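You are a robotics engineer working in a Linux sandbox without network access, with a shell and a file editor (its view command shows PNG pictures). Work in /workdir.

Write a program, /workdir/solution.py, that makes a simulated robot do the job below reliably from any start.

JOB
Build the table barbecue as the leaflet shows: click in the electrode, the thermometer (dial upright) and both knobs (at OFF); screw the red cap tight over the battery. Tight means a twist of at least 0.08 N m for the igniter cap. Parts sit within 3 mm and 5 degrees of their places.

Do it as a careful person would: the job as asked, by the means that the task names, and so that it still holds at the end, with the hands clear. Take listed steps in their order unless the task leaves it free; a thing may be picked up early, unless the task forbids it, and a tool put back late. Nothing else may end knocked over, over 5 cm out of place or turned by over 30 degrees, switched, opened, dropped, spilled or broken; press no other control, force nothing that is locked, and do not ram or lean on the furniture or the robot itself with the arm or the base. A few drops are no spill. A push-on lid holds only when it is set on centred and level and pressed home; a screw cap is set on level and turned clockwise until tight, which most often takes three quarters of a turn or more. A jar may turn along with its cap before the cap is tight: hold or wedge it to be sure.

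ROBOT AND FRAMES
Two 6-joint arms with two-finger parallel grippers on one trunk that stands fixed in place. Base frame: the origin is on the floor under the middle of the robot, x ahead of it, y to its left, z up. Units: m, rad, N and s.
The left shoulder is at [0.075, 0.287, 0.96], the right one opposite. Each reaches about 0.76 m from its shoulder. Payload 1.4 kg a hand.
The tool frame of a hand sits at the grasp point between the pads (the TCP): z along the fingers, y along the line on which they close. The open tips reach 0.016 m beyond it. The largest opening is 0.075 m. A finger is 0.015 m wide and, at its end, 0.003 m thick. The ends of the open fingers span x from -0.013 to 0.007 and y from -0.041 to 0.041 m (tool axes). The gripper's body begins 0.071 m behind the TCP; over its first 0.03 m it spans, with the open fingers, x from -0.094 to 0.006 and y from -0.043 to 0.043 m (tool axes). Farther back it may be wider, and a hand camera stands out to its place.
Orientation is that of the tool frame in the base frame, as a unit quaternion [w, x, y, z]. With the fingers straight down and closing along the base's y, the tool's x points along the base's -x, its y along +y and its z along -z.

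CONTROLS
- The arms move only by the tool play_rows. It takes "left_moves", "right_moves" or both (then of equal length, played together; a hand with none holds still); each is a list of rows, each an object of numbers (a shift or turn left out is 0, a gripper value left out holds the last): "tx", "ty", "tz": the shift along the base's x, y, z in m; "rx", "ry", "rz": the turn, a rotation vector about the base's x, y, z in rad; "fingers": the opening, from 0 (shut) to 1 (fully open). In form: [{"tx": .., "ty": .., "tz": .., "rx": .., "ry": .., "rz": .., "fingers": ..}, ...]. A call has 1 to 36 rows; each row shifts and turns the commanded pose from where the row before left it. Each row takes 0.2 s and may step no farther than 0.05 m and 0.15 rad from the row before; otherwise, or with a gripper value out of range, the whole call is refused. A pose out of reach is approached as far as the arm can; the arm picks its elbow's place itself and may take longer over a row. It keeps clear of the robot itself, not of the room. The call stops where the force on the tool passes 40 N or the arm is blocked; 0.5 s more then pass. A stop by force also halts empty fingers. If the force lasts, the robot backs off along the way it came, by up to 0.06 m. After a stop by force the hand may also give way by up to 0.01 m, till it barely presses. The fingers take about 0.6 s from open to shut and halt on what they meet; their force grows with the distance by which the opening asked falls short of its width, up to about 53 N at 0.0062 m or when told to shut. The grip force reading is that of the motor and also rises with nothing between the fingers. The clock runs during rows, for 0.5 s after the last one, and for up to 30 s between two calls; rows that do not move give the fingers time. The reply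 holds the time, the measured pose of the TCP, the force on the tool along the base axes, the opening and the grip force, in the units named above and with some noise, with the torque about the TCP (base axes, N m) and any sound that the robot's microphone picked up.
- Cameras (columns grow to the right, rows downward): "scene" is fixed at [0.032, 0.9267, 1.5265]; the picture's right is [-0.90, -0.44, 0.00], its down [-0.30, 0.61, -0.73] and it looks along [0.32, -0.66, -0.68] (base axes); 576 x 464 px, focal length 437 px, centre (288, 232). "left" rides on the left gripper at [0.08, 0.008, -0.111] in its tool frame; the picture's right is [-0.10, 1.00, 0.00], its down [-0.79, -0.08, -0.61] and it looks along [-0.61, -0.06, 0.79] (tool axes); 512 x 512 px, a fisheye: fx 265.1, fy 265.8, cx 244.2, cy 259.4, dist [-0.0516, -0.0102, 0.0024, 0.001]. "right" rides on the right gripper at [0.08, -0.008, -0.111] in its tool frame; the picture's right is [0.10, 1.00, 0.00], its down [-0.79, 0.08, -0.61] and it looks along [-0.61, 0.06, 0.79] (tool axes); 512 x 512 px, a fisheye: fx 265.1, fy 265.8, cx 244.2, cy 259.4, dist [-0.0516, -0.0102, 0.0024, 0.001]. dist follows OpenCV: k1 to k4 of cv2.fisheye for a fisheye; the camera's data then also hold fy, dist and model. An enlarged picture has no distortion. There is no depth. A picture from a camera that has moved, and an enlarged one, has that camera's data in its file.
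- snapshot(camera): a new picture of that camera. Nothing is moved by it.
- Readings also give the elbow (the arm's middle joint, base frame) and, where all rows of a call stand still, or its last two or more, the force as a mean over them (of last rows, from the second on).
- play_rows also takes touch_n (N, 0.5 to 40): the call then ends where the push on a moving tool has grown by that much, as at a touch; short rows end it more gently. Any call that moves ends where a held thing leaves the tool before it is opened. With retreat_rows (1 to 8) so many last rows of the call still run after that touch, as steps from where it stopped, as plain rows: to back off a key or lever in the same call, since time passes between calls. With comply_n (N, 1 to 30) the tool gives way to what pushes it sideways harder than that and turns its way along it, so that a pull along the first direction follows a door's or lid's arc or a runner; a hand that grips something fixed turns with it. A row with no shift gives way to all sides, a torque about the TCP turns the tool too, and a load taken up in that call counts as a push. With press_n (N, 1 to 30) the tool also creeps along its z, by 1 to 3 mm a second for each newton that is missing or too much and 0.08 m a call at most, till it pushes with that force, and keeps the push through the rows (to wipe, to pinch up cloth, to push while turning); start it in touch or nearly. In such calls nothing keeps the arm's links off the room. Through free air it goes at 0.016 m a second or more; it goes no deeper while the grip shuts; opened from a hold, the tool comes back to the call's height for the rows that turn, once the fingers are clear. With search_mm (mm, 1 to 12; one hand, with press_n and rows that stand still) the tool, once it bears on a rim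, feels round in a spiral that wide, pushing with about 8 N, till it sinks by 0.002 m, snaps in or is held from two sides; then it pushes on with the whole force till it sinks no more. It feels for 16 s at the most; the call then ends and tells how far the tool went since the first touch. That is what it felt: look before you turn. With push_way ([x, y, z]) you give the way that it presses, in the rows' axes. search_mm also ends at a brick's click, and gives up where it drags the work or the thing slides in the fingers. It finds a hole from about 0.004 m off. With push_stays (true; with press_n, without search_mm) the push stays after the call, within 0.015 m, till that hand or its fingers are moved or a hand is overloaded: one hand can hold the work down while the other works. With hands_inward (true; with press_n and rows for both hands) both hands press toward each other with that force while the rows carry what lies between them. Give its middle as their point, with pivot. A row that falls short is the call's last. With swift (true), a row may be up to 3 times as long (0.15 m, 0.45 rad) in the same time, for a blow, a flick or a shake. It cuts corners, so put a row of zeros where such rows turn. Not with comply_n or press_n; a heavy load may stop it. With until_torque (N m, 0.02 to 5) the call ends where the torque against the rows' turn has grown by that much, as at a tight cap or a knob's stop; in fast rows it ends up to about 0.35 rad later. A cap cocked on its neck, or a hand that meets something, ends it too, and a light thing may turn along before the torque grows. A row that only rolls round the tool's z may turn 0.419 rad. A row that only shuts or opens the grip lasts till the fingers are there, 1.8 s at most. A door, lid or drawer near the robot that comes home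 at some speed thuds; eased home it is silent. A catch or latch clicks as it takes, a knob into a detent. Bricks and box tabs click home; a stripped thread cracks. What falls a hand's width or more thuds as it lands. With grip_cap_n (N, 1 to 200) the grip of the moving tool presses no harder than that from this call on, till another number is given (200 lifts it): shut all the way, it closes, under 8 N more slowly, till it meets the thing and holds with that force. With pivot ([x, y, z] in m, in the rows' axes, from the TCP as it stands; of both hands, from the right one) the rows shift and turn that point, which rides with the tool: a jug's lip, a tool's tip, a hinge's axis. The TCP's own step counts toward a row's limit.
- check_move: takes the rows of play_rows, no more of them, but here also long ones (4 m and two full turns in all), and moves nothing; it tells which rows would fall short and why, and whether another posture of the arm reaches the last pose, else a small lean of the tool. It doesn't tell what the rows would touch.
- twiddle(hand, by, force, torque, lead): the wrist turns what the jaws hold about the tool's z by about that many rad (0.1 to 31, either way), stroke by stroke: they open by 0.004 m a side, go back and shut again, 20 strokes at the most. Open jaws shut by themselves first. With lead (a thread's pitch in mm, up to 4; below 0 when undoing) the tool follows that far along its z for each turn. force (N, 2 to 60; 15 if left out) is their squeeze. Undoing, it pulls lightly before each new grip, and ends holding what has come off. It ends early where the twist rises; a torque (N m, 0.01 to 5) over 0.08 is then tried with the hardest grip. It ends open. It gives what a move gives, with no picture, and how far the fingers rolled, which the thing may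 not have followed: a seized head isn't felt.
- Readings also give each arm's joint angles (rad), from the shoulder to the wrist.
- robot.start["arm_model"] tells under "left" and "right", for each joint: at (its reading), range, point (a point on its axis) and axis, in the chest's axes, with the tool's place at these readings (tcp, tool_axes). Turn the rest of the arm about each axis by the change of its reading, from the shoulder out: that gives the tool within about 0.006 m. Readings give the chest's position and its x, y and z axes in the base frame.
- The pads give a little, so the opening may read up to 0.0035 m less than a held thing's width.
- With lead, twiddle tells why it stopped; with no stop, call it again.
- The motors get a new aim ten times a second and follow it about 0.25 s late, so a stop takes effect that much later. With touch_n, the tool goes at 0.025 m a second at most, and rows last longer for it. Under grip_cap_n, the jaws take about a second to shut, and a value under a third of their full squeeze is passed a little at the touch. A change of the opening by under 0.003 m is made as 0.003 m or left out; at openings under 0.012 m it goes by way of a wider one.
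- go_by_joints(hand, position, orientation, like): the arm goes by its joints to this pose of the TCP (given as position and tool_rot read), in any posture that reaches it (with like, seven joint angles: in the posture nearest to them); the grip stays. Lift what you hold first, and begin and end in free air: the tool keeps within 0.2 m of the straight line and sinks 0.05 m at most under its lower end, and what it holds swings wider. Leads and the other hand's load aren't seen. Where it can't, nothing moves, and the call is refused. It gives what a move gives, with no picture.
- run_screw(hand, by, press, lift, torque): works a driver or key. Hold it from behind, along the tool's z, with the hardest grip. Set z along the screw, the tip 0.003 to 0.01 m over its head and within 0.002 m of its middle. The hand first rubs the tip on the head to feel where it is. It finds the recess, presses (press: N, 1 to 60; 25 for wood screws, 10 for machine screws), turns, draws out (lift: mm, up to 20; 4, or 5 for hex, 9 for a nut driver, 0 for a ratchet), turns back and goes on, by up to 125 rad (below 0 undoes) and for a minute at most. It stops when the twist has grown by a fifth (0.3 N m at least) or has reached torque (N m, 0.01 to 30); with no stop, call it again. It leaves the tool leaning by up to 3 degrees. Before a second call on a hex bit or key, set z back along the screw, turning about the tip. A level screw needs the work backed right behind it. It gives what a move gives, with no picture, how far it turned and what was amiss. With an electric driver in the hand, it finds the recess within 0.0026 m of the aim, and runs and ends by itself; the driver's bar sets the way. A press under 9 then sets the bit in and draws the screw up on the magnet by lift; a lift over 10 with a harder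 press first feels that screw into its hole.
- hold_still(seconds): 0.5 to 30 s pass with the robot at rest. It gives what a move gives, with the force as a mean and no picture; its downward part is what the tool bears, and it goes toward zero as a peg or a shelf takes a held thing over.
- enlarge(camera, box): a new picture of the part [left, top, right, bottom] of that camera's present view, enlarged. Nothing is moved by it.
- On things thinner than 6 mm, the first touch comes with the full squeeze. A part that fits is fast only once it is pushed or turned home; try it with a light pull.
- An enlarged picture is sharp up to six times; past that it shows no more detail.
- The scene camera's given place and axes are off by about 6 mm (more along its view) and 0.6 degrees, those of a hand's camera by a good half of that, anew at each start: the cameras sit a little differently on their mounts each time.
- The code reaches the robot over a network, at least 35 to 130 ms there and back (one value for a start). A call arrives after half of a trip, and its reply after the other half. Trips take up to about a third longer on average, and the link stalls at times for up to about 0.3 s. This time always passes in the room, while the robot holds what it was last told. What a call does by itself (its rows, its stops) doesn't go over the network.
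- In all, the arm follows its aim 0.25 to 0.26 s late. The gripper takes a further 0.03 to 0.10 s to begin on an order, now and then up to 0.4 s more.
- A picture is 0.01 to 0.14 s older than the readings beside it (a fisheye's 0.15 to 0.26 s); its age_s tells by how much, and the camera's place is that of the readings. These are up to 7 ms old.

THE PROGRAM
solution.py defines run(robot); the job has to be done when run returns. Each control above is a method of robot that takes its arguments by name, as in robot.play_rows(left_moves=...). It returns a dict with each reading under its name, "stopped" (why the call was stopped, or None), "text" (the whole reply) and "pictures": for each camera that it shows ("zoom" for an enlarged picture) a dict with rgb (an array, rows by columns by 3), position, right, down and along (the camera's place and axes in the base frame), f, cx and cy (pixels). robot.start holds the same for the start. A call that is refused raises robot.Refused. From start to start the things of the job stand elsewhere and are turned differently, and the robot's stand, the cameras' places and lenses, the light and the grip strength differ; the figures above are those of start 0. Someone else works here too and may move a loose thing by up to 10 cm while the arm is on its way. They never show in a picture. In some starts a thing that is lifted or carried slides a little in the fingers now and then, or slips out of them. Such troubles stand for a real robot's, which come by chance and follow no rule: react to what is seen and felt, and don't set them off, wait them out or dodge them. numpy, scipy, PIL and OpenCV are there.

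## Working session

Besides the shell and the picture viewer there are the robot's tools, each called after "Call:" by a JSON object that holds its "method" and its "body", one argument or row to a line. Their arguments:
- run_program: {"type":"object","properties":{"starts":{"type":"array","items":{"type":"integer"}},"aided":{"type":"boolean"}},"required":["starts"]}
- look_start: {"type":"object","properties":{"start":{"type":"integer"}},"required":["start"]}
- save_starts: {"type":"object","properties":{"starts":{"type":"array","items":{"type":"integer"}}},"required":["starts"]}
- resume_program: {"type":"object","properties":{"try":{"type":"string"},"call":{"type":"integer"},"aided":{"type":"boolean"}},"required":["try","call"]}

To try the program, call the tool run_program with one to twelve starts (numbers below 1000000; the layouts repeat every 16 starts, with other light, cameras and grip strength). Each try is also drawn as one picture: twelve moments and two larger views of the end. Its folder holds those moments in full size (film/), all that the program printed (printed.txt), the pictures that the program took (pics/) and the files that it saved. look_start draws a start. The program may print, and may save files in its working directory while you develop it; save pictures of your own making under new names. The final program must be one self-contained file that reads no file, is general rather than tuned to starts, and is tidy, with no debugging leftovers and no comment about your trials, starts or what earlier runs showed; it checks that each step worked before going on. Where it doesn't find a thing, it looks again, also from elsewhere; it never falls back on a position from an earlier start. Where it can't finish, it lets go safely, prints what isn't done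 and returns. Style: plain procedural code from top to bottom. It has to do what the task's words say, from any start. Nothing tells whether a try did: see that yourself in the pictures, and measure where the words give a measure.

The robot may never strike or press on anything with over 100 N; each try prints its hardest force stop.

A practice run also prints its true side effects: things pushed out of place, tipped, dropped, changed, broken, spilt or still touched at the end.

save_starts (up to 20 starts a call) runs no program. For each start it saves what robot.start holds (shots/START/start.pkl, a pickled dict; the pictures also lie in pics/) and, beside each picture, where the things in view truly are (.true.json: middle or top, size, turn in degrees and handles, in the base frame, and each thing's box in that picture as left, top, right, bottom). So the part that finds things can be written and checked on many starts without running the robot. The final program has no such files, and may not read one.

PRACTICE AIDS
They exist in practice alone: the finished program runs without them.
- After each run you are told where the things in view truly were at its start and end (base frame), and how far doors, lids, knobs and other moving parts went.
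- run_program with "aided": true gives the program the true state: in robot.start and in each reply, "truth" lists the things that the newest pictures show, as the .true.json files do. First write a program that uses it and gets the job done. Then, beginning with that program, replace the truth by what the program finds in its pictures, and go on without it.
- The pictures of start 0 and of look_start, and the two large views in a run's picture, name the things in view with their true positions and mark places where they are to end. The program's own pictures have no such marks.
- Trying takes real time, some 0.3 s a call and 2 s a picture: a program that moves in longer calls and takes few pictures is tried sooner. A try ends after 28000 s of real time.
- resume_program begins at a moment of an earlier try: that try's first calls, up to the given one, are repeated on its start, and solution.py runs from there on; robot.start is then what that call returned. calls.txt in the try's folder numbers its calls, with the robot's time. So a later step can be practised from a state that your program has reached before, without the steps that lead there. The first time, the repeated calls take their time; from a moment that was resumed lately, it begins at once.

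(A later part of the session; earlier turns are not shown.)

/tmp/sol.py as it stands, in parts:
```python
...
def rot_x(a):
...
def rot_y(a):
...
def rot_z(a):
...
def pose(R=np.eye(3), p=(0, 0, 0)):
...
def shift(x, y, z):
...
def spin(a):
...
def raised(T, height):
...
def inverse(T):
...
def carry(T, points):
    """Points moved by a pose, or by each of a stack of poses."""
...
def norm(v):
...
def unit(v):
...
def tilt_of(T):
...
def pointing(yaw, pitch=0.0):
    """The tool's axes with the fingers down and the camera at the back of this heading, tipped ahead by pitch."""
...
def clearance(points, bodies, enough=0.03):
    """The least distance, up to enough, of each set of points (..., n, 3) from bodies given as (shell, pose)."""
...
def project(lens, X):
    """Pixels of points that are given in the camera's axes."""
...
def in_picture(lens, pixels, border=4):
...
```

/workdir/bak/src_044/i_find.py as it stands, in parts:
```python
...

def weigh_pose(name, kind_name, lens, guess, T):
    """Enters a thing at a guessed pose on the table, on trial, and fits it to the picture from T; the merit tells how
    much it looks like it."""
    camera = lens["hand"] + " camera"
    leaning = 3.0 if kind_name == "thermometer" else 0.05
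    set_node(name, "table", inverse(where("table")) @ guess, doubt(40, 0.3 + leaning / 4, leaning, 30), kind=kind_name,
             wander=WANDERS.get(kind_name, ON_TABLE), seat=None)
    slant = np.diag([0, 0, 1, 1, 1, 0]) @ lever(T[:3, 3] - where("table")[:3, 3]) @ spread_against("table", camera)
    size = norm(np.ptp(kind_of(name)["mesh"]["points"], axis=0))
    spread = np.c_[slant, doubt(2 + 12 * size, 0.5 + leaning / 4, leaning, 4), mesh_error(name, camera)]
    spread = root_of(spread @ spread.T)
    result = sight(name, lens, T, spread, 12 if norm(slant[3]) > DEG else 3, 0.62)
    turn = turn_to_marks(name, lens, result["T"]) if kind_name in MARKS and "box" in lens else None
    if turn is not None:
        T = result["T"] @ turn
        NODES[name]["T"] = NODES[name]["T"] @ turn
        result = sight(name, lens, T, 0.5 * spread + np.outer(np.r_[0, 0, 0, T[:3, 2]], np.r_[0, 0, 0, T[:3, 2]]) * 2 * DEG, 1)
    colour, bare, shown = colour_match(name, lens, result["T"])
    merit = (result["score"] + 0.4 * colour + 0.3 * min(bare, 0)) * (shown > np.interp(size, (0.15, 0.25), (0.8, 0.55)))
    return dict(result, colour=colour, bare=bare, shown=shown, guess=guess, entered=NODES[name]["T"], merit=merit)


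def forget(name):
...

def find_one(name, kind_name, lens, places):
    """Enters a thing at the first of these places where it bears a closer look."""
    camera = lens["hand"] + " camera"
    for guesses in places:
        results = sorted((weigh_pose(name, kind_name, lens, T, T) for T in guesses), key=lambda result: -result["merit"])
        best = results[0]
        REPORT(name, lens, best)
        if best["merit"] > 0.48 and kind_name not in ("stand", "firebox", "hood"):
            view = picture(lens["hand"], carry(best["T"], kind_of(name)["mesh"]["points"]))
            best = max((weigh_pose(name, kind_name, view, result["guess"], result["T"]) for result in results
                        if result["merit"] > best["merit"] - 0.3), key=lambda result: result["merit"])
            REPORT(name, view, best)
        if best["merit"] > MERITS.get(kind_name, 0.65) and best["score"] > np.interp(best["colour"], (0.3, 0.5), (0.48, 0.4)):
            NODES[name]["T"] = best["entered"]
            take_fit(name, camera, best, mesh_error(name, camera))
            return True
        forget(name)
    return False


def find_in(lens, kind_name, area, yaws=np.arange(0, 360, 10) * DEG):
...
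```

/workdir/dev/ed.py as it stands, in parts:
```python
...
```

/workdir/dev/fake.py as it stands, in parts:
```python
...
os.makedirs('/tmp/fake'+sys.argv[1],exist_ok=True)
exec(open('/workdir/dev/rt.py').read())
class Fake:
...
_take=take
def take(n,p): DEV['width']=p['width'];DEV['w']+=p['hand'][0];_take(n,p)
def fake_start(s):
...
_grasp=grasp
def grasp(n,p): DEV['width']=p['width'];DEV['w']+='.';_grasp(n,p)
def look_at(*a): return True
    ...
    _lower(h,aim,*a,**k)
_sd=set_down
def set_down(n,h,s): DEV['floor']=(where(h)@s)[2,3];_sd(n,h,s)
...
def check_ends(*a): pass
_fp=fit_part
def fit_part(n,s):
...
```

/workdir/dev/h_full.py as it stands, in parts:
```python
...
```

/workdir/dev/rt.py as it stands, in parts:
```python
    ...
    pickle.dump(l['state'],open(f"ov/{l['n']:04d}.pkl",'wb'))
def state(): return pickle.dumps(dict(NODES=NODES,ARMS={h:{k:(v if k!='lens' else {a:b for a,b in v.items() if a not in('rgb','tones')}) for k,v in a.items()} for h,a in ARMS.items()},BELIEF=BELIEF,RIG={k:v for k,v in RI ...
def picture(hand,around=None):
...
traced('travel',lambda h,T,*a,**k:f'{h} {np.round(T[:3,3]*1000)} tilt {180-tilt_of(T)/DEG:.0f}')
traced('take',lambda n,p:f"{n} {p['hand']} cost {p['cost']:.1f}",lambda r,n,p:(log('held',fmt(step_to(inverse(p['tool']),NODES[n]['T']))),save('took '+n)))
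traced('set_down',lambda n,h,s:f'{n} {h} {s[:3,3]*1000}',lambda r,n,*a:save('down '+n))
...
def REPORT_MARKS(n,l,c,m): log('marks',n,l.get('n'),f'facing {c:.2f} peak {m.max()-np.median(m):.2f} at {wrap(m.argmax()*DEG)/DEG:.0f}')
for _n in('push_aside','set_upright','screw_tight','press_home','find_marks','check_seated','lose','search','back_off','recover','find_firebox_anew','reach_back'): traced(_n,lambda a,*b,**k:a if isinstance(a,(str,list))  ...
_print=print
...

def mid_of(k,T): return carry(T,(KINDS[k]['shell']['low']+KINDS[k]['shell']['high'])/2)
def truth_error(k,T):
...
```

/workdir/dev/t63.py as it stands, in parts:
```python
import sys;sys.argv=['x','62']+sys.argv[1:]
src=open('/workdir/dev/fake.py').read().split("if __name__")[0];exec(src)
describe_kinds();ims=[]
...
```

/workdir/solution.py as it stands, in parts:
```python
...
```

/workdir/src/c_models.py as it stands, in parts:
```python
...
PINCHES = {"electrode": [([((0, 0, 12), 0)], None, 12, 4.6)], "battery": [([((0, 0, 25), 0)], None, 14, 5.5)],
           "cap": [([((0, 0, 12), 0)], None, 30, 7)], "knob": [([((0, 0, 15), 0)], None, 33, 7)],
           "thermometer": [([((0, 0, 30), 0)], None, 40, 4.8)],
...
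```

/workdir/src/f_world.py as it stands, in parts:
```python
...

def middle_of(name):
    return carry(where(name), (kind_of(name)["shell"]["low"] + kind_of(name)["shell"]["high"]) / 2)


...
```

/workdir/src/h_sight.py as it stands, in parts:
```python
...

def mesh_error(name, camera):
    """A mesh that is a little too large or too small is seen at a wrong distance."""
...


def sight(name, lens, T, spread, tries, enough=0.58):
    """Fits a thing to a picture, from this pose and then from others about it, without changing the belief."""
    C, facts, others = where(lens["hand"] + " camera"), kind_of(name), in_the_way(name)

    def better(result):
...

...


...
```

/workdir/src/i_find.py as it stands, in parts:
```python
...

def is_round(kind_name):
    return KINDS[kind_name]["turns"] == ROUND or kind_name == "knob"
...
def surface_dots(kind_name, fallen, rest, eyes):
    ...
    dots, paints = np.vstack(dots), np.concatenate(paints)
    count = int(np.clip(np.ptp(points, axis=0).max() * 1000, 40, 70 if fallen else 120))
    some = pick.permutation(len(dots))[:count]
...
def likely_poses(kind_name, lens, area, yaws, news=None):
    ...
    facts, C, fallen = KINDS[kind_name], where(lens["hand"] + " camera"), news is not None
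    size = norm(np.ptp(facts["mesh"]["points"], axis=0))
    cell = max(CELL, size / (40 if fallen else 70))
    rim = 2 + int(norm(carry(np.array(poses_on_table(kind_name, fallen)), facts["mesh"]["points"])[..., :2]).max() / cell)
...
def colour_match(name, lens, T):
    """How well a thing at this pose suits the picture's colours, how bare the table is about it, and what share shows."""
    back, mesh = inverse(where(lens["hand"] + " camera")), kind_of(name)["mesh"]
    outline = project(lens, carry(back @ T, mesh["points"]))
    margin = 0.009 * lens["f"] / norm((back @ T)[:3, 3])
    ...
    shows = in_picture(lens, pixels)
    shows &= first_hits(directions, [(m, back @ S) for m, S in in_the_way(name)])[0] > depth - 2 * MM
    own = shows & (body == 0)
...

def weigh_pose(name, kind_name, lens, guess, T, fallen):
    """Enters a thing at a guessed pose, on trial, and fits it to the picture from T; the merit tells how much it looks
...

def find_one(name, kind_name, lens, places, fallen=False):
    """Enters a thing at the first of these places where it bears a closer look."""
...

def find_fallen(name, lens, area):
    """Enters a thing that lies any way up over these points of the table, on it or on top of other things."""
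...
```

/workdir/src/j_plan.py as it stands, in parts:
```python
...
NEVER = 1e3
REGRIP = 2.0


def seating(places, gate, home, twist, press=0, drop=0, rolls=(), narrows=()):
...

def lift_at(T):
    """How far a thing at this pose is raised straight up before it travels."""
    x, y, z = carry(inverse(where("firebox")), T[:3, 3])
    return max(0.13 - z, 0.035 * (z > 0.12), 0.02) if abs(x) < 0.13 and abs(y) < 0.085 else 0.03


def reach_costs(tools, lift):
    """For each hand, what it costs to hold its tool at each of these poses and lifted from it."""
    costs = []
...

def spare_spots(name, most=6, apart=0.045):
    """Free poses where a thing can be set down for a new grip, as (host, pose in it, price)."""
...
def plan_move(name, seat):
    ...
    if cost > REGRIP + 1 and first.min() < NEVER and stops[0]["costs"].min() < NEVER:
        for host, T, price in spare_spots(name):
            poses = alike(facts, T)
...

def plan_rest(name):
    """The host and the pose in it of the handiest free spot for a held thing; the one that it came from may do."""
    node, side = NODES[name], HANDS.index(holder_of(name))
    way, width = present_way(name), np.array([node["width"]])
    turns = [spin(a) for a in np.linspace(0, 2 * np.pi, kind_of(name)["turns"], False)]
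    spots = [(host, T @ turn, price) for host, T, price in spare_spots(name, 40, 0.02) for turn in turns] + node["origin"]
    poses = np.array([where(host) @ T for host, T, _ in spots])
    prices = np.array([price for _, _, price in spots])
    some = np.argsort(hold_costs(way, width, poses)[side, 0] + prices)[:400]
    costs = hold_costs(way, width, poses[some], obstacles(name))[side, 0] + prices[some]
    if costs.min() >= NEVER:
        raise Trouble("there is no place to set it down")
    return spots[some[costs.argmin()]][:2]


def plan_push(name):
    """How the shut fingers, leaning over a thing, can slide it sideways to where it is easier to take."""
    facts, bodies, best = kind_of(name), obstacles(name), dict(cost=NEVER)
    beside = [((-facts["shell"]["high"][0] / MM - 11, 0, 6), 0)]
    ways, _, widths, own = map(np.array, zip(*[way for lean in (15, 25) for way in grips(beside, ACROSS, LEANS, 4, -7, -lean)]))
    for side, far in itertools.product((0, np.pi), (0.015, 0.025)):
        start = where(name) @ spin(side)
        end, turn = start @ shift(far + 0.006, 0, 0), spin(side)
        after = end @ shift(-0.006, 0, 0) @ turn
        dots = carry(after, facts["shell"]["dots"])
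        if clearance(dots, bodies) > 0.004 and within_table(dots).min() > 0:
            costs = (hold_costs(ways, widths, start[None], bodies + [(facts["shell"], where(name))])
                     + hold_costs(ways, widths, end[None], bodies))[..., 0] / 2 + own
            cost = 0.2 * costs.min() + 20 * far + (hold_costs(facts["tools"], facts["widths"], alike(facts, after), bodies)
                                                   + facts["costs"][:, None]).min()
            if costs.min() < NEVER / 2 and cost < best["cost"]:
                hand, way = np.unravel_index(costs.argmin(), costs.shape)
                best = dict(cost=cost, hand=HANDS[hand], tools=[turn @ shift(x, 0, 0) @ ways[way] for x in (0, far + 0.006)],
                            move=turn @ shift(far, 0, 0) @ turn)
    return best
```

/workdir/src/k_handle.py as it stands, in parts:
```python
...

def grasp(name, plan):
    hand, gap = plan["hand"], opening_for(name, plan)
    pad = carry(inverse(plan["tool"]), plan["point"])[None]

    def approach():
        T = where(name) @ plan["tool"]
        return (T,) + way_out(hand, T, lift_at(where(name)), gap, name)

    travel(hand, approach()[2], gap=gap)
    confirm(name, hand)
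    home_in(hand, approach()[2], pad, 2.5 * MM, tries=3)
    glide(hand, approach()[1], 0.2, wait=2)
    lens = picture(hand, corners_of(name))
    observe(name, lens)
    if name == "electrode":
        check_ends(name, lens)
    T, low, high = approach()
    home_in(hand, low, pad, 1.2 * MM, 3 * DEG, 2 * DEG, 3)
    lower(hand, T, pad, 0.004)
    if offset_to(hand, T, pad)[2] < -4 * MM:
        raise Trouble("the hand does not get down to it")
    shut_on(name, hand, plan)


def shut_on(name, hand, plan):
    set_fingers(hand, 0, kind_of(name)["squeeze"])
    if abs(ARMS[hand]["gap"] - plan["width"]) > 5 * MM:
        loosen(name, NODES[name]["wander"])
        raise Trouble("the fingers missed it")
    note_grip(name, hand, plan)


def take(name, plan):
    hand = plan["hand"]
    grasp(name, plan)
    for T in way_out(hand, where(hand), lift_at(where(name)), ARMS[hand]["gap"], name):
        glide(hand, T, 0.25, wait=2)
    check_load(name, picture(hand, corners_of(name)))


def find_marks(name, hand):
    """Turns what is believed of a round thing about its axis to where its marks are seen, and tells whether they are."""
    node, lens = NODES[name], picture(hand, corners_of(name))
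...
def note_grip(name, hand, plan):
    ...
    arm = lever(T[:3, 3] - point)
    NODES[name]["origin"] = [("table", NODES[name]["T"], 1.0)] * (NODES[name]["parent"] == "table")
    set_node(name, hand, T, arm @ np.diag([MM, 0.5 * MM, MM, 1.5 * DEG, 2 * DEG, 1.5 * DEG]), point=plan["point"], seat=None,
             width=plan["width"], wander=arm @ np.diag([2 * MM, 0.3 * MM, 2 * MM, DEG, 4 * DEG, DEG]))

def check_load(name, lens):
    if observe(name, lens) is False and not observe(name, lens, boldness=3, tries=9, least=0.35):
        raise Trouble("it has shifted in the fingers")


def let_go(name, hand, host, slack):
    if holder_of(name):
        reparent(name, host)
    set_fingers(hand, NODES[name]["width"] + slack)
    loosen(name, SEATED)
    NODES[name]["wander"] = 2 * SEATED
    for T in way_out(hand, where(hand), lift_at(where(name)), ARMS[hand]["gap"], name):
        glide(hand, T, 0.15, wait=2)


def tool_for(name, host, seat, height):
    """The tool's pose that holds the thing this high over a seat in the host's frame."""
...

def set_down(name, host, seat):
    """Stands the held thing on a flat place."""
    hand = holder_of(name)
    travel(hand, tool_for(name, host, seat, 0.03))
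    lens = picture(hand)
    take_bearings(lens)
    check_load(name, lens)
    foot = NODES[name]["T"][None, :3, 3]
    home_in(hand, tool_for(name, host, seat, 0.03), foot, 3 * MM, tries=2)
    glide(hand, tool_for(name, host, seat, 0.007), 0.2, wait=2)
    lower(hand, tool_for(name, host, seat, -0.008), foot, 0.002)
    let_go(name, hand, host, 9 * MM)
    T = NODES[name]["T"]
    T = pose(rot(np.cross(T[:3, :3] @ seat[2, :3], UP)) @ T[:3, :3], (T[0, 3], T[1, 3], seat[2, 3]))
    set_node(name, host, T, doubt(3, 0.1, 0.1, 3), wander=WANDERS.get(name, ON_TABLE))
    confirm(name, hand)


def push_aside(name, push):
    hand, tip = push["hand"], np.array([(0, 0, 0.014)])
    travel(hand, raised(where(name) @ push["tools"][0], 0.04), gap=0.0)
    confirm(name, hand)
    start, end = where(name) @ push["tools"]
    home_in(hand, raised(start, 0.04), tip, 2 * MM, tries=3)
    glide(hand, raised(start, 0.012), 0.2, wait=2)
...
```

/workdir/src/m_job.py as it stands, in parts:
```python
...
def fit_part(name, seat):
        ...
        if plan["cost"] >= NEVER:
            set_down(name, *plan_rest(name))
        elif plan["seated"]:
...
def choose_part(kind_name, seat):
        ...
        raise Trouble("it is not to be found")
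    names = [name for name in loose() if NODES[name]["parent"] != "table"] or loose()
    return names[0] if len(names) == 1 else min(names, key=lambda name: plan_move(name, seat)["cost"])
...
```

```bash
cd /workdir; cat > /tmp/e.py <<'E'
exec(open('/workdir/dev/ed.py').read())
# ---- sight with frozen viewpoints
sub('h_sight','''def mesh_error(name, camera):''','''def outlook(name, lens):
    """Where a picture was taken from and what may hide a thing in it; for a picture that was kept, as it was then."""
    return lens.get("outlook") or (where(lens["hand"] + " camera"), in_the_way(name))


def mesh_error(name, camera):''')
sub('h_sight','''    C, facts, others = where(lens["hand"] + " camera"), kind_of(name), in_the_way(name)
''','''    (C, others), facts = outlook(name, lens), kind_of(name)
''')
sub('i_find','''    back, mesh = inverse(where(lens["hand"] + " camera")), kind_of(name)["mesh"]
    outline''','''    C, others = outlook(name, lens)
    back, mesh = inverse(C), kind_of(name)["mesh"]
    outline''')
sub('i_find','for m, S in in_the_way(name)])[0] > depth - 2 * MM','for m, S in others])[0] > depth - 2 * MM')
redef('i_find','weigh_pose','''
def weigh_pose(name, kind_name, lens, guess, T):
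    """Enters a thing on the table at a guessed pose, on trial, and fits it to the picture from T; the merit tells how
    much it looks like it."""
    camera = lens["hand"] + " camera"
    leaning = 3.0 if kind_name == "thermometer" else 0.05
    set_node(name, "table", inverse(where("table")) @ guess, doubt(40, 0.3 + leaning / 4, leaning, 30), kind=kind_name,
             wander=WANDERS.get(kind_name, ON_TABLE), seat=None)
    slant = np.diag([0, 0, 1, 1, 1, 0]) @ lever(T[:3, 3] - where("table")[:3, 3]) @ spread_against("table", camera)
    spread = np.c_[slant, doubt(2 + 12 * size_of(kind_name), 0.5 + leaning / 4, leaning, 4), mesh_error(name, camera)]
    spread = root_of(spread @ spread.T)
    result = sight(name, lens, T, spread, 12 if norm(slant[3]) > DEG else 3, 0.62)
    turn = turn_to_marks(name, lens, result["T"]) if kind_name in MARKS and "box" in lens else None
    if turn is not None:
        T = result["T"] @ turn
        NODES[name]["T"] = NODES[name]["T"] @ turn
        result = sight(name, lens, T, 0.5 * spread + np.outer(np.r_[0, 0, 0, T[:3, 2]], np.r_[0, 0, 0, T[:3, 2]]) * 2 * DEG, 1)
    colour, bare, shown = colour_match(name, lens, result["T"])
    return dict(result, colour=colour, bare=bare, shown=shown, guess=guess, entered=NODES[name]["T"],
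                merit=(result["score"] + 0.4 * colour + 0.3 * min(bare, 0))
                * (shown > np.interp(size_of(kind_name), (0.15, 0.25), (0.8, 0.55))))
''')
redef('i_find','find_one','''
def find_one(name, kind_name, lens, places):
    """Enters a thing at the first of these places where it bears a closer look."""
    camera = lens["hand"] + " camera"
    for guesses in places:
        results = sorted((weigh_pose(name, kind_name, lens, T, T) for T in guesses), key=lambda result: -result["merit"])
        best = results[0]
        REPORT(name, lens, best)
        if best["merit"] > 0.48 and kind_name not in ("stand", "firebox", "hood"):
            view = picture(lens["hand"], carry(best["T"], kind_of(name)["mesh"]["points"]))
            best = max((weigh_pose(name, kind_name, view, result["guess"], result["T"]) for result in results
                        if result["merit"] > best["merit"] - 0.3), key=lambda result: result["merit"])
            REPORT(name, view, best)
        if best["merit"] > MERITS.get(kind_name, 0.65) and best["score"] > np.interp(best["colour"], (0.3, 0.5), (0.48, 0.4)):
            NODES[name]["T"] = best["entered"]
            take_fit(name, camera, best, mesh_error(name, camera))
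            return True
        forget(name)
    return False
''')
redef('i_find','find_fallen','')
redef('i_find','search','')
sub('i_find','''def is_round(kind_name):''','''def size_of(kind_name):
    return norm(np.ptp(KINDS[kind_name]["mesh"]["points"], axis=0))


def is_round(kind_name):''')
sub('i_find','''    size = norm(np.ptp(facts["mesh"]["points"], axis=0))
    cell =''','''    size = size_of(kind_name)
    cell =''')
sub('i_find','''    count = int(np.clip(np.ptp''','''    count = int(np.clip(np.ptp''')
sub('f_world','''def middle_of(name):
    return carry(where(name), (kind''','''def middle_of(name, T=None):
    return carry(where(name) if T is None else T, (kind''')
open('/workdir/src/i_gone.py','w').write('''# ---------------------------------------------------------------- finding what has fallen or was moved

ASIDES = np.array([(0, 0, 0), (0, 0.09, 0), (0, -0.09, 0), (-0.08, 0, 0), (0.05, 0.05, 0)])
BETWEEN_VIEWS = doubt(1, 1, 0.4, 0.4)


def fallen_guesses(name, lens, area):
    """Likely poses of a thing that lies any way up over these points of the table, on it or on top of other things."""
    kind_name, news, places = name.split()[0], unexplained(lens), []
    bodies = [(kind_of(thing)["shell"], where(thing)) for thing in things()]
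    for height in (0, 0.03, 0.065, 0.1, 0.16):
        borne = clearance(area[:, None] + (height - 0.01) * UP, bodies, 1) < size_of(kind_name) / 3
        level = (area + height * UP)[borne | (height == 0)]
        if len(level):
            places += likely_poses(kind_name, lens, level, np.arange(0, 360, 10) * DEG, news)
    return [T for _, group in sorted(places, key=lambda place: -place[0])[:4] for T in group]


def sharpest(name, T, view):
    """Of the pictures from one place, the last that shows the whole thing, or else the first."""
    points = carry(T, kind_of(name)["mesh"]["points"])
    return next((lens for lens in view[::-1] if in_picture(lens, project(lens, carry(inverse(lens["outlook"][0]), points))).all()),
                view[0])


def weigh_fallen(name, T, views):
    """Fits a thing to pictures from several places in turn; its rank also counts how many edges it explains."""
    ray = np.r_[0.06 * (middle_of(name, T) - views[0][0]["outlook"][0][:3, 3]), 0, 0, 0]
    spread = np.c_[lever(T[:3, 3] - middle_of(name, T)) @ doubt(2 + 12 * size_of(NODES[name]["kind"]), 2, 9, 5), ray]
    cov, floor, readings = spread @ spread.T, BETWEEN_VIEWS @ BETWEEN_VIEWS.T, []
    for view in views * 2:
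        result = sight(name, sharpest(name, T, view), T, root_of(cov + floor), 2, 0.62)
        if result["count"] > 20:
            gain = cov @ np.linalg.solve(np.eye(6) + result["info"] @ floor, result["info"])
            T, cov = result["T"], np.linalg.solve(np.eye(6) + gain, cov) * 1.5
    for view in views:
        lens = sharpest(name, T, view)
        result = sight(name, lens, T, BETWEEN_VIEWS, 1)
        colour, _, shown = colour_match(name, lens, result["T"])
        readings.append((result["score"] + 0.4 * colour, np.log(1 + result["count"] / 100), shown + 1e-3))
    merits, edges, shown = np.array(readings).T
    bodies = [(kind_of(thing)["shell"], where(thing)) for thing in things() if thing != name] + [(SLAB, where("table"))]
    gap = clearance(carry(T, kind_of(name)["mesh"]["points"]), bodies, 0.1)
    merit = np.average(merits, weights=shown) - 10 * max(-gap - 0.004, gap - 0.015, 0) - max(0.5 - shown.mean(), 0)
    return dict(T=T, merit=merit, rank=merit + 0.3 * edges.mean())


def enter_fallen(name, T):
    """Enters a thing at the pose found, or at rest on the table if it is all but there."""
    T, facts = inverse(where("table")) @ T, kind_of(name)
    low = carry(T, facts["mesh"]["points"])[:, 2].min()
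    rest = min(facts["rests"], key=lambda rest: abs(tilt_of(rest) - tilt_of(T)))
    if low < 5 * MM and abs(tilt_of(rest) - tilt_of(T)) < np.interp(size_of(NODES[name]["kind"]), (0.04, 0.15), (0.15, 0.05)):
        FALLEN.discard(name)
        R = rot(unit(np.cross(UP, T[:3, 2])) * (tilt_of(rest) - tilt_of(T))) @ T[:3, :3]
        set_node(name, "table", pose(R, (T[0, 3], T[1, 3], rest[2, 3])), doubt(2, 0.3, 0.1, 3), wander=WANDERS.get(name, ON_TABLE))
    else:
        FALLEN.add(name)
        set_node(name, "table", raised(T, max(-low, 0)), doubt(1.5, 1.5, 3, 3), wander=ASKEW)


def find_fallen(name, point):
    """Looks for a thing that may lie any way up near this point, and settles its pose by pictures from three places."""
    kind_name, hand, views, pool = name.split()[0], HANDS[int(point[1] < -0.03)], [], []
    area = table_points()[norm(table_points() - point) < 0.17]
    for aside in ASIDES:
        if len(views) == 3 or len(views) == 2 and not pool:
            break
        try:
            travel(hand, view_of(hand, point + aside, distances=(0.26, 0.22, 0.3, 0.34)))
        except Trouble:
            continue
        lens = look_about(hand)
        note_table_tone(lens, table_points())
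        guesses, view = fallen_guesses(name, lens, area), [dict(lens, outlook=outlook(name, lens))]
        set_node(name, "table", np.eye(4), ASKEW, kind=kind_name, seat=None)
        results = sorted((weigh_fallen(name, T, [view]) for T in guesses), key=lambda result: -result["rank"])
        pool += [(result, view) for result in results[:6] if result["merit"] > 0.5]
        if pool:
            point = middle_of(name, max((result for result, _ in pool), key=lambda result: result["rank"])["T"])
            ball = point + (0.5 * size_of(kind_name) + 0.012) * np.vstack([np.eye(3), -np.eye(3)])
            view.append(dict(picture(hand, ball), outlook=view[0]["outlook"]))
        views.append(view)
        forget(name)
    if pool and len(views) > 1:
        NODES[name]["kind"] = kind_name
        best = max((weigh_fallen(name, result["T"], sorted(views, key=lambda view: view is not own)) for result, own in pool),
                   key=lambda result: result["rank"])
        REPORT_FALLEN(name, best, views, pool)
        enter_fallen(name, best["T"]) if best["merit"] > 0.62 else forget(name)


def search(wanted):
    """Looks for what has gone from its place: about that place first, then, if it is wanted now, all over the table."""
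    RIG["surveyed"] = False
    for name in sorted(LOST, key=lambda name: name not in FALLEN):
        point = LOST[name]
        for turn, nearer in ((0, 0), (0.6, 0.05), (-0.6, -0.05)) * (name not in FALLEN):
            if name in missing():
                scan_from(HANDS[int(point[1] < -0.03)], point - (nearer, 0, 0), turn)
        if name in missing() and name.split()[0] in SEATS:
            find_fallen(name, point)
        del LOST[name]
    survey((0.2,), wanted)
    for _, x, y, _ in VIEWS:
        for name in set(missing()) & set(wanted) - {"firebox"}:
            find_fallen(name, carry(where("stand"), np.array([x, y, 0.03])))
    survey((-0.3, 0.7), wanted)
    RIG["surveyed"] = True
''')
E
python /tmp/e.py; tail -25 src/i_find.py; grep -n "fallen" src/i_find.py
```

```text
        find_own_fingers(hand, lens)
    note_table_tone(lens, table_points())
    for kind_name in STOCK:
        points = table_in_view(hand)
        if len(points) and "tone" in NODES[camera] and (kind_name == "firebox" or calibrated(hand)):
            find_in(lens, kind_name, points)


def scan_from(hand, point, turn):
    try:
        travel(hand, view_of(hand, point, turn))
    except Trouble:
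        return
    scan(hand)


def survey(rounds, wanted):
    """Looks over the table from a set of places, turned anew in each round, till the things wanted are found."""
    for extra in rounds:
        for hand, x, y, turn in VIEWS:
            if extra and not set(missing()) & set(wanted):
                return
            scan_from(hand, carry(where("stand"), np.array([x - extra / 20, y, 0.03])), turn + extra)


102:def poses_on_table(kind_name, fallen):
103:    """The thermometer may also stand on its stem, on the table or in the rack; what has fallen may lie any way up."""
105:    if not fallen:
115:def surface_dots(kind_name, fallen, rest, eyes):
117:    mesh, T = KINDS[kind_name]["mesh"], poses_on_table(kind_name, fallen)[rest]
126:    count = int(np.clip(np.ptp(points, axis=0).max() * 1000, 40, 70 if fallen else 120))
136:    likeliest poses there. What has fallen is sought among the known things, by the news in the picture."""
137:    facts, C, fallen = KINDS[kind_name], where(lens["hand"] + " camera"), news is not None
139:    cell = max(CELL, size / (40 if fallen else 70))
140:    rim = 2 + int(norm(carry(np.array(poses_on_table(kind_name, fallen)), facts["mesh"]["points"])[..., :2]).max() / cell)
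143:    if fallen:
159:        shows = in_picture(lens, pixels) & (sample(depth, pixels) > (norm(X) - 0.02 if fallen else 4.5))
177:    for rest, T in enumerate(poses_on_table(kind_name, fallen)):
178:        dots, paints, edges, across = surface_dots(kind_name, fallen, rest, eyes)
265:def lose(name, fallen=False):
268:    FALLEN.update([name] * fallen)
```

```bash
cd /workdir; cat > /tmp/e.py <<'E'
exec(open('/workdir/dev/ed.py').read())
sub('c_models','"knob": [([((0, 0, 15), 0)], None, 33, 7)]','"knob": [([((0, 0, 15), 0)], None, 31, 7)]')
sub('j_plan','REGRIP = 2.0\n','REGRIP = 2.0\nCHANCE = np.random.default_rng(0)\n')
redef('j_plan','lift_at','''
def lift_at(T):
    """How far a thing at this pose is raised straight up before it travels."""
    x, y, z = carry(inverse(where("firebox")), T[:3, 3])
    if abs(x) > 0.13 or abs(y) > 0.085:
        return 0.03
    return max(0.13 + 0.03 * (tilt_of(T) > 0.2) - z, 0.035 * (z > 0.12), 0.02)
''')
redef('j_plan','spare_spots','''
def resting(name):
    """The attitudes in which a thing is set down on the table, at every heading, each with its price."""
    facts = kind_of(name)
    return [(spin(yaw) @ rest, 0.0) for rest in facts["rests"] if rest[2, 2] > -0.9
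            for yaw in np.arange(0, 360 / facts["turns"] if rest[2, 2] > 0.9 else 360, 15) * DEG]


def releases(name, way, width):
    """The attitudes in which a thing that is held in this way can be let go just over the table, the best first; the
    price counts how far it has to tip and to fall before it rests."""
    facts = kind_of(name)
    leans = np.radians(list(itertools.product(range(-90, 91, 10), range(-60, 61, 10))))
    tools = np.array([pose(rot_x(roll) @ pointing(0, pitch)) for pitch, roll in leans])
    poses = tools @ inverse(way)
    dots = carry(poses, facts["shell"]["dots"])
    lowest = dots[..., 2].min(1)
    floor = np.minimum(lowest, carry(tools, hand_at(width + 0.02)["hull"])[..., 2].min(1) - 4 * MM)
    tip = np.min([abs(tilt_of(poses) - tilt_of(rest)) for rest in facts["rests"] if rest[2, 2] > -0.9], 0)
    prices = 4 * tip ** 2 + 150 * (lowest - floor) + 0.5 * norm(leans) ** 2
    return [(shift(*-dots[k].mean(0)[:2], -floor[k]) @ poses[k], prices[k]) for k in prices.argsort()]


def spare_spots(name, attitudes, most=6, apart=0.045):
    """Free poses where a thing can be set down in these attitudes, as (host, pose in it, price)."""
    grid = np.array([(x, y, 0) for x in np.arange(0.24, 0.56, 0.025) for y in np.arange(-0.22, 0.6, 0.025)])
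    grid = grid[within_table(grid) > 0.01]
    favourite = (0.4, 0.5, 0) if name == "hood" else (0.36, 0, 0)
    bodies, spots, dots = obstacles(name), [], kind_of(name)["shell"]["dots"][::3]
    for attitude, extra in attitudes:
        poses = np.array([shift(*point) @ attitude for point in grid])
        points = carry(where("table") @ poses, dots)
        plenty = 0.07 if extra else 0.04
        room = np.minimum(clearance(points, bodies, plenty), within_table(points).min(1) + 0.025 * (not extra))
        price = extra + 2 * (1 - room / plenty) ** 2 + (norm(grid - favourite) / 0.25) ** 2 + NEVER * (room < 0.01)
        for _ in range(most):
            best = price.argmin()
            if price[best] < NEVER:
                spots.append(("table", poses[best], price[best]))
            price = np.where(norm(grid - grid[best]) < apart, NEVER, price)
    if name == "electrode":
        spots += [("firebox", shift(x * MM, -0.13, 0.095), 0.0) for x in (-108, -45, 45, 108)]
    return spots
''')
sub('j_plan','for host, T, price in spare_spots(name):','for host, T, price in spare_spots(name, resting(name)):')
redef('j_plan','plan_rest','''
def plan_rest(name):
    """The host and the pose in it of the handiest free spot for a held thing; the one that it came from may do.

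    Where the grip does not allow it to be set down squarely, it is to be let go askew."""
    node, side = NODES[name], HANDS.index(holder_of(name))
    way, width = present_way(name), np.array([node["width"]])
    turns = [spin(a) for a in np.linspace(0, 2 * np.pi, kind_of(name)["turns"], False)]
    for squarely in (True, False):
        if squarely:
            spots = [(host, T @ turn, price) for host, T, price in spare_spots(name, resting(name), 40, 0.02) for turn in turns]
            spots += node["origin"]
        else:
            spots = spare_spots(name, [(spin(yaw) @ T, price + 1) for T, price in releases(name, way[0], node["width"])[:20]
                                       for yaw in np.arange(0, 360, 30) * DEG], 8)
        poses = np.array([where(host) @ T for host, T, _ in spots] + [np.eye(4)])
        prices = np.array([price for _, _, price in spots] + [NEVER])
        some = np.argsort(hold_costs(way, width, poses)[side, 0] + prices)[:400]
        costs = hold_costs(way, width, poses[some], obstacles(name))[side, 0] + prices[some]
        if costs.min() < NEVER:
            return spots[some[costs.argmin()]][:2]
    raise Trouble("there is no place to set it down")


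def plan_fetch(name):
    """A pinch on a thing that lies askew, from which it can be let go as nearly upright as may be."""
    R, ways = where(name)[:3, :3], []
    across = [UP] if abs(R[2, 2]) < 0.97 else [rot_z(a)[0] for a in np.arange(0, 180, 30) * DEG]
    for points, axis, width, overlap in PINCHES.get(NODES[name]["kind"], ()):
        for jaws in unit(np.cross(R[:, 2], across)) if axis is None else [R[:, axis]] * (abs(R[2, axis]) < 0.8):
            up = unit(UP - jaws[2] * jaws)
            frame = pose(R.T @ np.c_[np.cross(jaws, up), jaws, up])
            ways += [(shift(*np.array(point) * MM) @ frame @ tool, np.array(point) * MM, gap, cost) for point, extra in points
                     for tool, _, gap, cost in grips([((0, 0, 0), extra)], ALONG, range(-40, 51, 10), overlap, width)]
    if not ways:
        return dict(cost=NEVER)
    tools, points, widths, own = map(np.array, zip(*ways))
    costs = hold_costs(tools, widths, where(name)[None], obstacles(name))[..., 0] + own + 0.7 * CHANCE.random(len(own))
    for way in np.flatnonzero(costs.min(0) < NEVER):
        costs[:, way] += releases(name, tools[way], widths[way])[0][1]
    side, way = np.unravel_index(costs.argmin(), costs.shape)
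    return dict(hand=HANDS[side], tool=tools[way], point=points[way], width=widths[way], cost=costs.min())
''')
redef('k_handle','way_out','''
def way_up(name, T):
    """The way out for open fingers: plumb, unless a thing that lies askew makes the jaws slant."""
    return unit(UP - T[2, 1] * T[:3, 1]) if name in FALLEN else UP


def way_out(hand, T, lift, gap, name):
    """Two poses that lead from T into the open: a little up, then up and aside if there is more room that way."""
    dots, bodies, up = hand_at(gap)["shell"]["dots"], obstacles(name), way_up(name, T)
    if holder_of(name):
        dots = np.vstack([dots, carry(NODES[name]["T"], kind_of(name)["shell"]["dots"][::2])])
    first = shift(*up * min(lift, 0.02 if holder_of(name) else 0.012)) @ T
    asides = [(0, 0)] + [(r * np.cos(a), r * np.sin(a)) for r in (0.008, 0.018) for a in np.arange(8) * np.pi / 4]
    ends = np.array([shift(x, y, lift) @ shift(*0.03 * up * (1, 1, 0)) @ T for x, y in asides])
    room = np.minimum(clearance(carry(ends, dots), bodies, 0.012), clearance(carry((first + ends) / 2, dots), bodies, 0.012))
    reach = np.minimum(arm_room(hand, joints_for(hand, ends)), 0.1)
    return first, ends[np.argmax(room + 0.2 * reach - 0.25 * norm(np.array(asides)))]
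''')
redef('k_handle','grasp','''
def grasp(name, plan):
    """Shuts the fingers on a thing; gives up, and says so, where a closer look shows that the plan does not suit."""
    hand, gap = plan["hand"], opening_for(name, plan)
    pad = carry(inverse(plan["tool"]), plan["point"])[None]

    def approach():
        T = where(name) @ plan["tool"]
        return (T,) + way_out(hand, T, lift_at(where(name)), gap, name)

    def cost():
        return hold_costs(plan["tool"][None], np.array([plan["width"]]), where(name)[None], obstacles(name))[HANDS.index(hand)].item()

    planned = cost()
    travel(hand, approach()[2], gap=gap)
    for first in (True, False):
        confirm(name, hand)
        if cost() > planned + 2.5:
            return False
        home_in(hand, approach()[2], pad, 2.5 * MM, tries=3)
        glide(hand, approach()[1], 0.2, wait=2)
        lens = picture(hand, corners_of(name))
        if observe(name, lens) is not False or not first:
            break
        glide(hand, approach()[2], 0.2, wait=2)
    if name == "electrode":
        check_ends(name, lens)
    T, low, _ = approach()
    home_in(hand, low, pad, 1.2 * MM, 3 * DEG, 2 * DEG, 3)
    lower(hand, T, pad, 0.004, way_up(name, T))
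    if offset_to(hand, T, pad)[2] < -4 * MM:
        raise Trouble("the hand does not get down to it")
    set_fingers(hand, 0, kind_of(name)["squeeze"])
    if abs(ARMS[hand]["gap"] - plan["width"]) > 5 * MM:
        loosen(name, NODES[name]["wander"])
        raise Trouble("the fingers missed it")
    note_grip(name, hand, plan)
    return True
''')
redef('k_handle','shut_on','')
redef('k_handle','take','''
def take(name, plan):
    hand = plan["hand"]
    if not grasp(name, plan):
        return False
    for T in way_out(hand, where(hand), lift_at(where(name)), ARMS[hand]["gap"], name):
        glide(hand, T, 0.25, wait=2)
    check_load(name, picture(hand, corners_of(name)))
    return True
''')
sub('k_handle','''* (NODES[name]["parent"] == "table")
''','''* (NODES[name]["parent"] == "table" and name not in FALLEN)
    FALLEN.discard(name)
''')
redef('k_handle','check_load','''
def check_load(name, lens):
    """Looks at the held thing; if it is in plain view but not as it was held, it is sought all through its swing."""
    hand, node = holder_of(name), NODES[name]
    if observe(name, lens) is not False:
        return
    if share_in_view(name, lens) < 0.65 * share_in_view(name, lens, [(hand_at(ARMS[hand]["gap"])["mesh"], where(hand))]):
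        return
    pivot, spread = carry(node["T"], node["point"]), 1.5 * both(where(hand)[:3, :3]) @ node["wander"]
    swings = [where(hand) @ shift(*pivot) @ pose(rot_y(a)) @ shift(*-pivot) @ node["T"] for a in np.arange(-48, 49, 8) * DEG]
    best = max((sight(name, lens, T, spread, 1) for T in swings), key=lambda result: result["score"] * min(result["count"], 80))
    if best["score"] < 0.38:
        raise Trouble("it has shifted in the fingers")
    set_node(name, hand, inverse(where(hand)) @ best["T"], node["wander"])
    take_fit(name, hand + " camera", best, mesh_error(name, hand + " camera"))
''')
redef('k_handle','set_down','''
def set_down(name, host, seat):
    """Stands the held thing on a flat place; if it is let go askew, it has to be looked for again."""
    hand = holder_of(name)
    askew = min(abs(tilt_of(seat) - tilt_of(rest)) for rest in kind_of(name)["rests"]) > 2 * DEG
    travel(hand, tool_for(name, host, seat, 0.03))
    lens = picture(hand)
    take_bearings(lens)
    if not askew:
        check_load(name, lens)
    foot = NODES[name]["T"][None, :3, 3]
    home_in(hand, tool_for(name, host, seat, 0.03), foot, 3 * MM, tries=2)
    glide(hand, tool_for(name, host, seat, 0.007), 0.2, wait=2)
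    lower(hand, tool_for(name, host, seat, -0.002 if askew else -0.008), foot, 0.002)
    if askew:
        FALLEN.add(name)
        let_go(name, hand, host, 0.02)
        return lose(name, True)
    let_go(name, hand, host, 9 * MM)
    T = NODES[name]["T"]
    T = pose(rot(np.cross(T[:3, :3] @ seat[2, :3], UP)) @ T[:3, :3], (T[0, 3], T[1, 3], seat[2, 3]))
    set_node(name, host, T, doubt(3, 0.1, 0.1, 3), wander=WANDERS.get(name, ON_TABLE))
    confirm(name, hand)
''')
redef('k_handle','feed_in','''
def come_to_gate(name, seat, lift):
    """Brings the held part from above, where it is best seen, through the narrow places to just over its seat."""
    hand, host, rule = holder_of(name), host_of(name), rule_of(name)
    line_up(name, seat, lift, 2 * MM, 1.2 * DEG)
    for height in rule["narrows"]:
        glide(hand, tool_for(name, host, seat, height), 0.2, wait=2)
        line_up(name, seat, height, MM, 2.5 * DEG)
        lower(hand, tool_for(name, host, seat, rule["gate"] + MM), NODES[name]["T"][None, :3, 3], 0.004)
    if not len(rule["narrows"]):
        glide(hand, tool_for(name, host, seat, rule["gate"] + MM), 0.2, wait=2)


def feed_in(name, seat):
    """Lowers the held part into its seat. Where it comes to rest on a rim, it is lifted and tried a little aside;
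    where a rim has held up one end, it is brought in anew, away from that end."""
    hand, host, rule = holder_of(name), host_of(name), rule_of(name)
    lift = max(lift_at(where(host) @ seat), rule["gate"] + 0.008)
    travel(hand, tool_for(name, host, seat, lift))
    if look_at_seat(name, seat, False) is False and host == "firebox":
        raise Trouble("the firebox is not where it was")
    come_to_gate(name, seat, lift)
    across, away = (inverse(where(host)) @ where(hand))[:2, 1], np.zeros(2)
    for ahead, aside in PROBES:
        tried = shift(*away + aside * across + ahead * across[::-1] * (1, -1), 0) @ seat
        line_up(name, tried, rule["gate"], 0.65 * MM, 2.5 * DEG)
        foot = NODES[name]["T"][None, :3, 3]
        lower(hand, tool_for(name, host, tried, 0 if rule["drop"] or name == "cap" else -4 * MM), foot)
        look_at_seat(name, seat)
        height, lean = seat_error(name, seat)[2], np.cross(seat_error(name, seat)[3:], UP)[:2]
        if height < rule["home"]:
            return
        if norm(lean) > 4 * DEG and kind_of(name)["shell"]["high"][1] > 0.03:
            away = np.clip(away + 1.2 * MM * unit(lean), -3 * MM, 3 * MM)
            glide(hand, raised(where(hand), max(lift - height, 0)), 0.15, wait=2)
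            come_to_gate(name, shift(*away, 0) @ seat, lift)
        elif height < rule["gate"] - 7 * MM:
            glide(hand, raised(where(hand), rule["gate"] + 5 * MM - height), 0.1)
            glide(hand, tool_for(name, host, seat, rule["gate"] + MM), 0.1)
        else:
            shove(hand, foot, max(rule["gate"] - height, 3 * MM) * UP)
    raise Trouble("it does not go in")
''')
redef('m_job','fit_part','''
def pick_up(name, seat):
    """Takes a loose part, or pushes it aside or rights it first; returns the plan if it holds the part now."""
    plan = plan_move(name, seat)
    if name in FALLEN:
        fetch = plan_fetch(name)
        if fetch["cost"] + 4 < min(plan["cramped"] + NEVER * (plan["cost"] >= NEVER), NEVER):
            if take(name, fetch):
                set_down(name, *plan_rest(name))
            return None
    elif plan["cramped"] > 3.5 and NODES[name]["parent"] == "table":
        push = plan_push(name)
        if push["cost"] < plan["cramped"] - 1.5:
            return push_aside(name, push)
    if plan["cost"] >= NEVER:
        raise Trouble("there is no way to hold it")
    RIG["grip"] = plan
    if not take(name, plan):
        return None
    if plan["seated"] and NODES[name]["kind"] in MARKS:
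        find_marks(name, plan["hand"])
        return plan_move(name, seat)
    return plan


def fit_part(name, seat):
    """Brings one part to its seat, by way of a push or a new grip where that is needed, unless it has to be sought."""
    for _ in range(9):
        if name not in things():
            return
        if started(name, seat):
            RIG["grip"] = plan = plan_turn(name, seat)
            if plan["cost"] >= NEVER:
                raise Trouble("there is no way to turn it")
            if grasp(name, plan) and make_fast(name, seat, seat):
                return
            continue
        plan = plan_move(name, seat) if holder_of(name) else pick_up(name, seat)
        if not plan:
            continue
        if plan["cost"] >= NEVER:
            set_down(name, *plan_rest(name))
        elif plan["seated"]:
            feed_in(name, plan["pose"])
            if make_fast(name, seat, plan["pose"]):
                return
        else:
            set_down(name, plan["host"], plan["pose"])
    raise Trouble("no grip brings it to its seat")
''')
sub('m_job','''if NODES[name]["parent"] != "table"] or loose()''','''if NODES[name]["parent"] != "table" or name in FALLEN] or loose()''')
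sub('dev/rt.py',"NODES=NODES,ARMS=","NODES=NODES,LOST=LOST,FALLEN=FALLEN,ARMS=")
sub('dev/rt.py',"lambda r,n,p:(log('held'","lambda r,n,p:r and (log('held'")
sub('dev/rt.py',"def mid_of(k,T)","""def REPORT_FALLEN(n,b,views,pool):
    k=n.split()[0];log('fallen',n,f"m {b['merit']:.2f} r {b['rank']:.2f} pool {len(pool)} at",mid_of(k,b['T'])/MM,f"tilt {tilt_of(b['T'])/DEG:.0f}",'true',[(t['centre'],t.get('tilt')) for t in DEV['truth'] if truth_kind(t)==k])
    os.makedirs('ov',exist_ok=True);ims=[]
    for v in views:
        l=sharpest(n,b['T'],v);e=edge_points(l,KINDS[k]['mesh'],inverse(l['outlook'][0])@b['T'],[],3);im=l['rgb'].copy();u=e['pixel'].astype(int);im[u[:,1],u[:,0]]=(255,0,255);ims.append(cv2.resize(im,(400,400),interpolation=cv2.INTER_AREA))
    cv2.imwrite(f"ov/fallen{DEV['calls']}.png",np.hstack(ims)[...,::-1])
    pickle.dump((n,[[{a:c for a,c in l.items() if a not in('odds','tones')} for l in v] for v in views],[(r,[v is o for v in views].index(True)) for r,o in pool],state(),DEV['truth']),open(f"ov/fallen{DEV['calls']}.pkl",'wb'))
def mid_of(k,T)""")
sub('dev/rt.py',"'find_firebox_anew','reach_back')","'find_firebox_anew','reach_back','find_fallen','plan_fetch')")
sub('dev/fake.py',"DEV['w']+=p['hand'][0];_take(n,p)","DEV['w']+=p['hand'][0];return _take(n,p)")
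sub('dev/fake.py',"DEV['w']+='.';_grasp(n,p)","DEV['w']+='.';return _grasp(n,p)")
E
python /tmp/e.py; (python dev/fake.py 0 1 2 3 4 5 6 7 > /tmp/a.txt 2>&1 &  python dev/fake.py 8 9 10 11 12 13 14 15 > /tmp/b.txt 2>&1; wait); cat /tmp/a.txt /tmp/b.txt | cut -c1-220
```

```text
0  ele:r.l. cup:l.l. bur:r.l. bur:r.l. ten:l. ten:r.l. ten:l. gra:l. gra:l. kno:l. kno:r. bat:r. cap:r.l. hoo:l.l. the:r.l. [] robot 625s real 27
1  ele:l.r.l. cup:l.l. bur:r.l. bur:r.l. ten:l. ten:r.l. ten:l.l. gra:l. gra:l. kno:l. kno:l. bat:l. cap:r.l. hoo:l.l. the:r.l.. [] robot 699s real 23
2  ele:l.r.l. cup:l. bur:r.l. bur:r.l. ten:l. ten:l.l. ten:r.l. gra:l. gra:l. kno:l. kno:r. bat:l. cap:l. hoo:l. the:r.l.. [] robot 659s real 22
3  ele:l.l. cup:l. bur:r.l. bur:r.l. ten:r.l. ten:r.l. ten:l.l. gra:l. gra:l. kno:l. kno:r. bat:l. cap:r.l. hoo:l.l. the:l.. [] robot 691s real 23
4  ele:r.r.l. cup:l. bur:r.l. bur:r.l. ten:l. ten:l. ten:r.l. gra:l. gra:l. kno:l. kno:l. bat:l. cap:r.l. hoo:l.l. the:l. [] robot 643s real 25
5  ele:r.l. cup:l. bur:r. bur:r.l. ten:r.l. ten:r. ten:r.l. gra:l. gra:l. kno:l. kno:r. bat:r. cap:l. hoo:l. the:r.l.. [] robot 611s real 19
6  ele:l. cup:l. bur:r.l. bur:r.l. ten:l. ten:l. ten:l. gra:l. gra:l. kno:l. kno:l. bat:l. cap:r.l. hoo:l. the:r.l. [] robot 522s real 24
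7  ele:l.l. cup:l. bur:r.l. bur:r.l. ten:l. ten:r.l. ten:r.l. gra:l. gra:l. kno:l. kno:l. bat:r. cap:r.l. hoo:l. the:l. [] robot 588s real 19
8  ele:l. cup:l. bur:r.l. bur:r.l. ten:l. ten:r.l. ten:r.l. gra:l. gra:l. kno:l. kno:l. bat:l. cap:r.l. hoo:l. the:r.l.. [] robot 621s real 21
9  ele:r.r.l. cup:l. bur:r.l. bur:r.l. ten:l. ten:r.l. ten:l. gra:l. gra:l. kno:l. kno:r. bat:l. cap:r.l. hoo:l. the:l.. [] robot 605s real 25
10  ele:l.l. cup:l. bur:r.l. bur:r.l. ten:l. ten:r.l. ten:l. gra:l. gra:l. kno:l. kno:l. bat:l. cap:r.l. hoo:l. the:l. [] robot 574s real 19
11  ele:r.l. cup:l. bur:r.l. bur:r.l. ten:l. ten:r.l. ten:l. gra:l. gra:l. kno:l. kno:r. bat:r. cap:l. hoo:l. the:r.l.. [] robot 614s real 22
12  ele:l.l. cup:l. bur:r.l. bur:r.l. ten:l. ten:r.l. ten:r.l. gra:l. gra:l. kno:l. kno:l. bat:r. cap:l.l. hoo:l. the:l. [] robot 600s real 24
13  ele:r.l.l. cup:l. bur:r.l. bur:r.l. ten:l. ten:r.l. ten:r.l. gra:l. gra:l. kno:l. kno:l. bat:r. cap:r.l. hoo:l.l. the:r.l.. [] robot 710s real 26
14  ele:l.l.l. cup:l. bur:r.l. bur:r.l. ten:l. ten:l. ten:r.l. gra:l. gra:l. kno:l. kno:l. bat:l. cap:l. hoo:l. the:l.. [] robot 579s real 23
15  ele:l.l. cup:l. bur:r.l. bur:r.l. ten:l. ten:r.l. ten:r.l. gra:l. gra:l. kno:l. kno:l. bat:l. cap:r.l. hoo:l. the:l.. [] robot 583s real 24
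```

```bash
cd /workdir; cp -r src bak/src_045; cp dev/h_full.py solution.py
```

```text
(no output)
```

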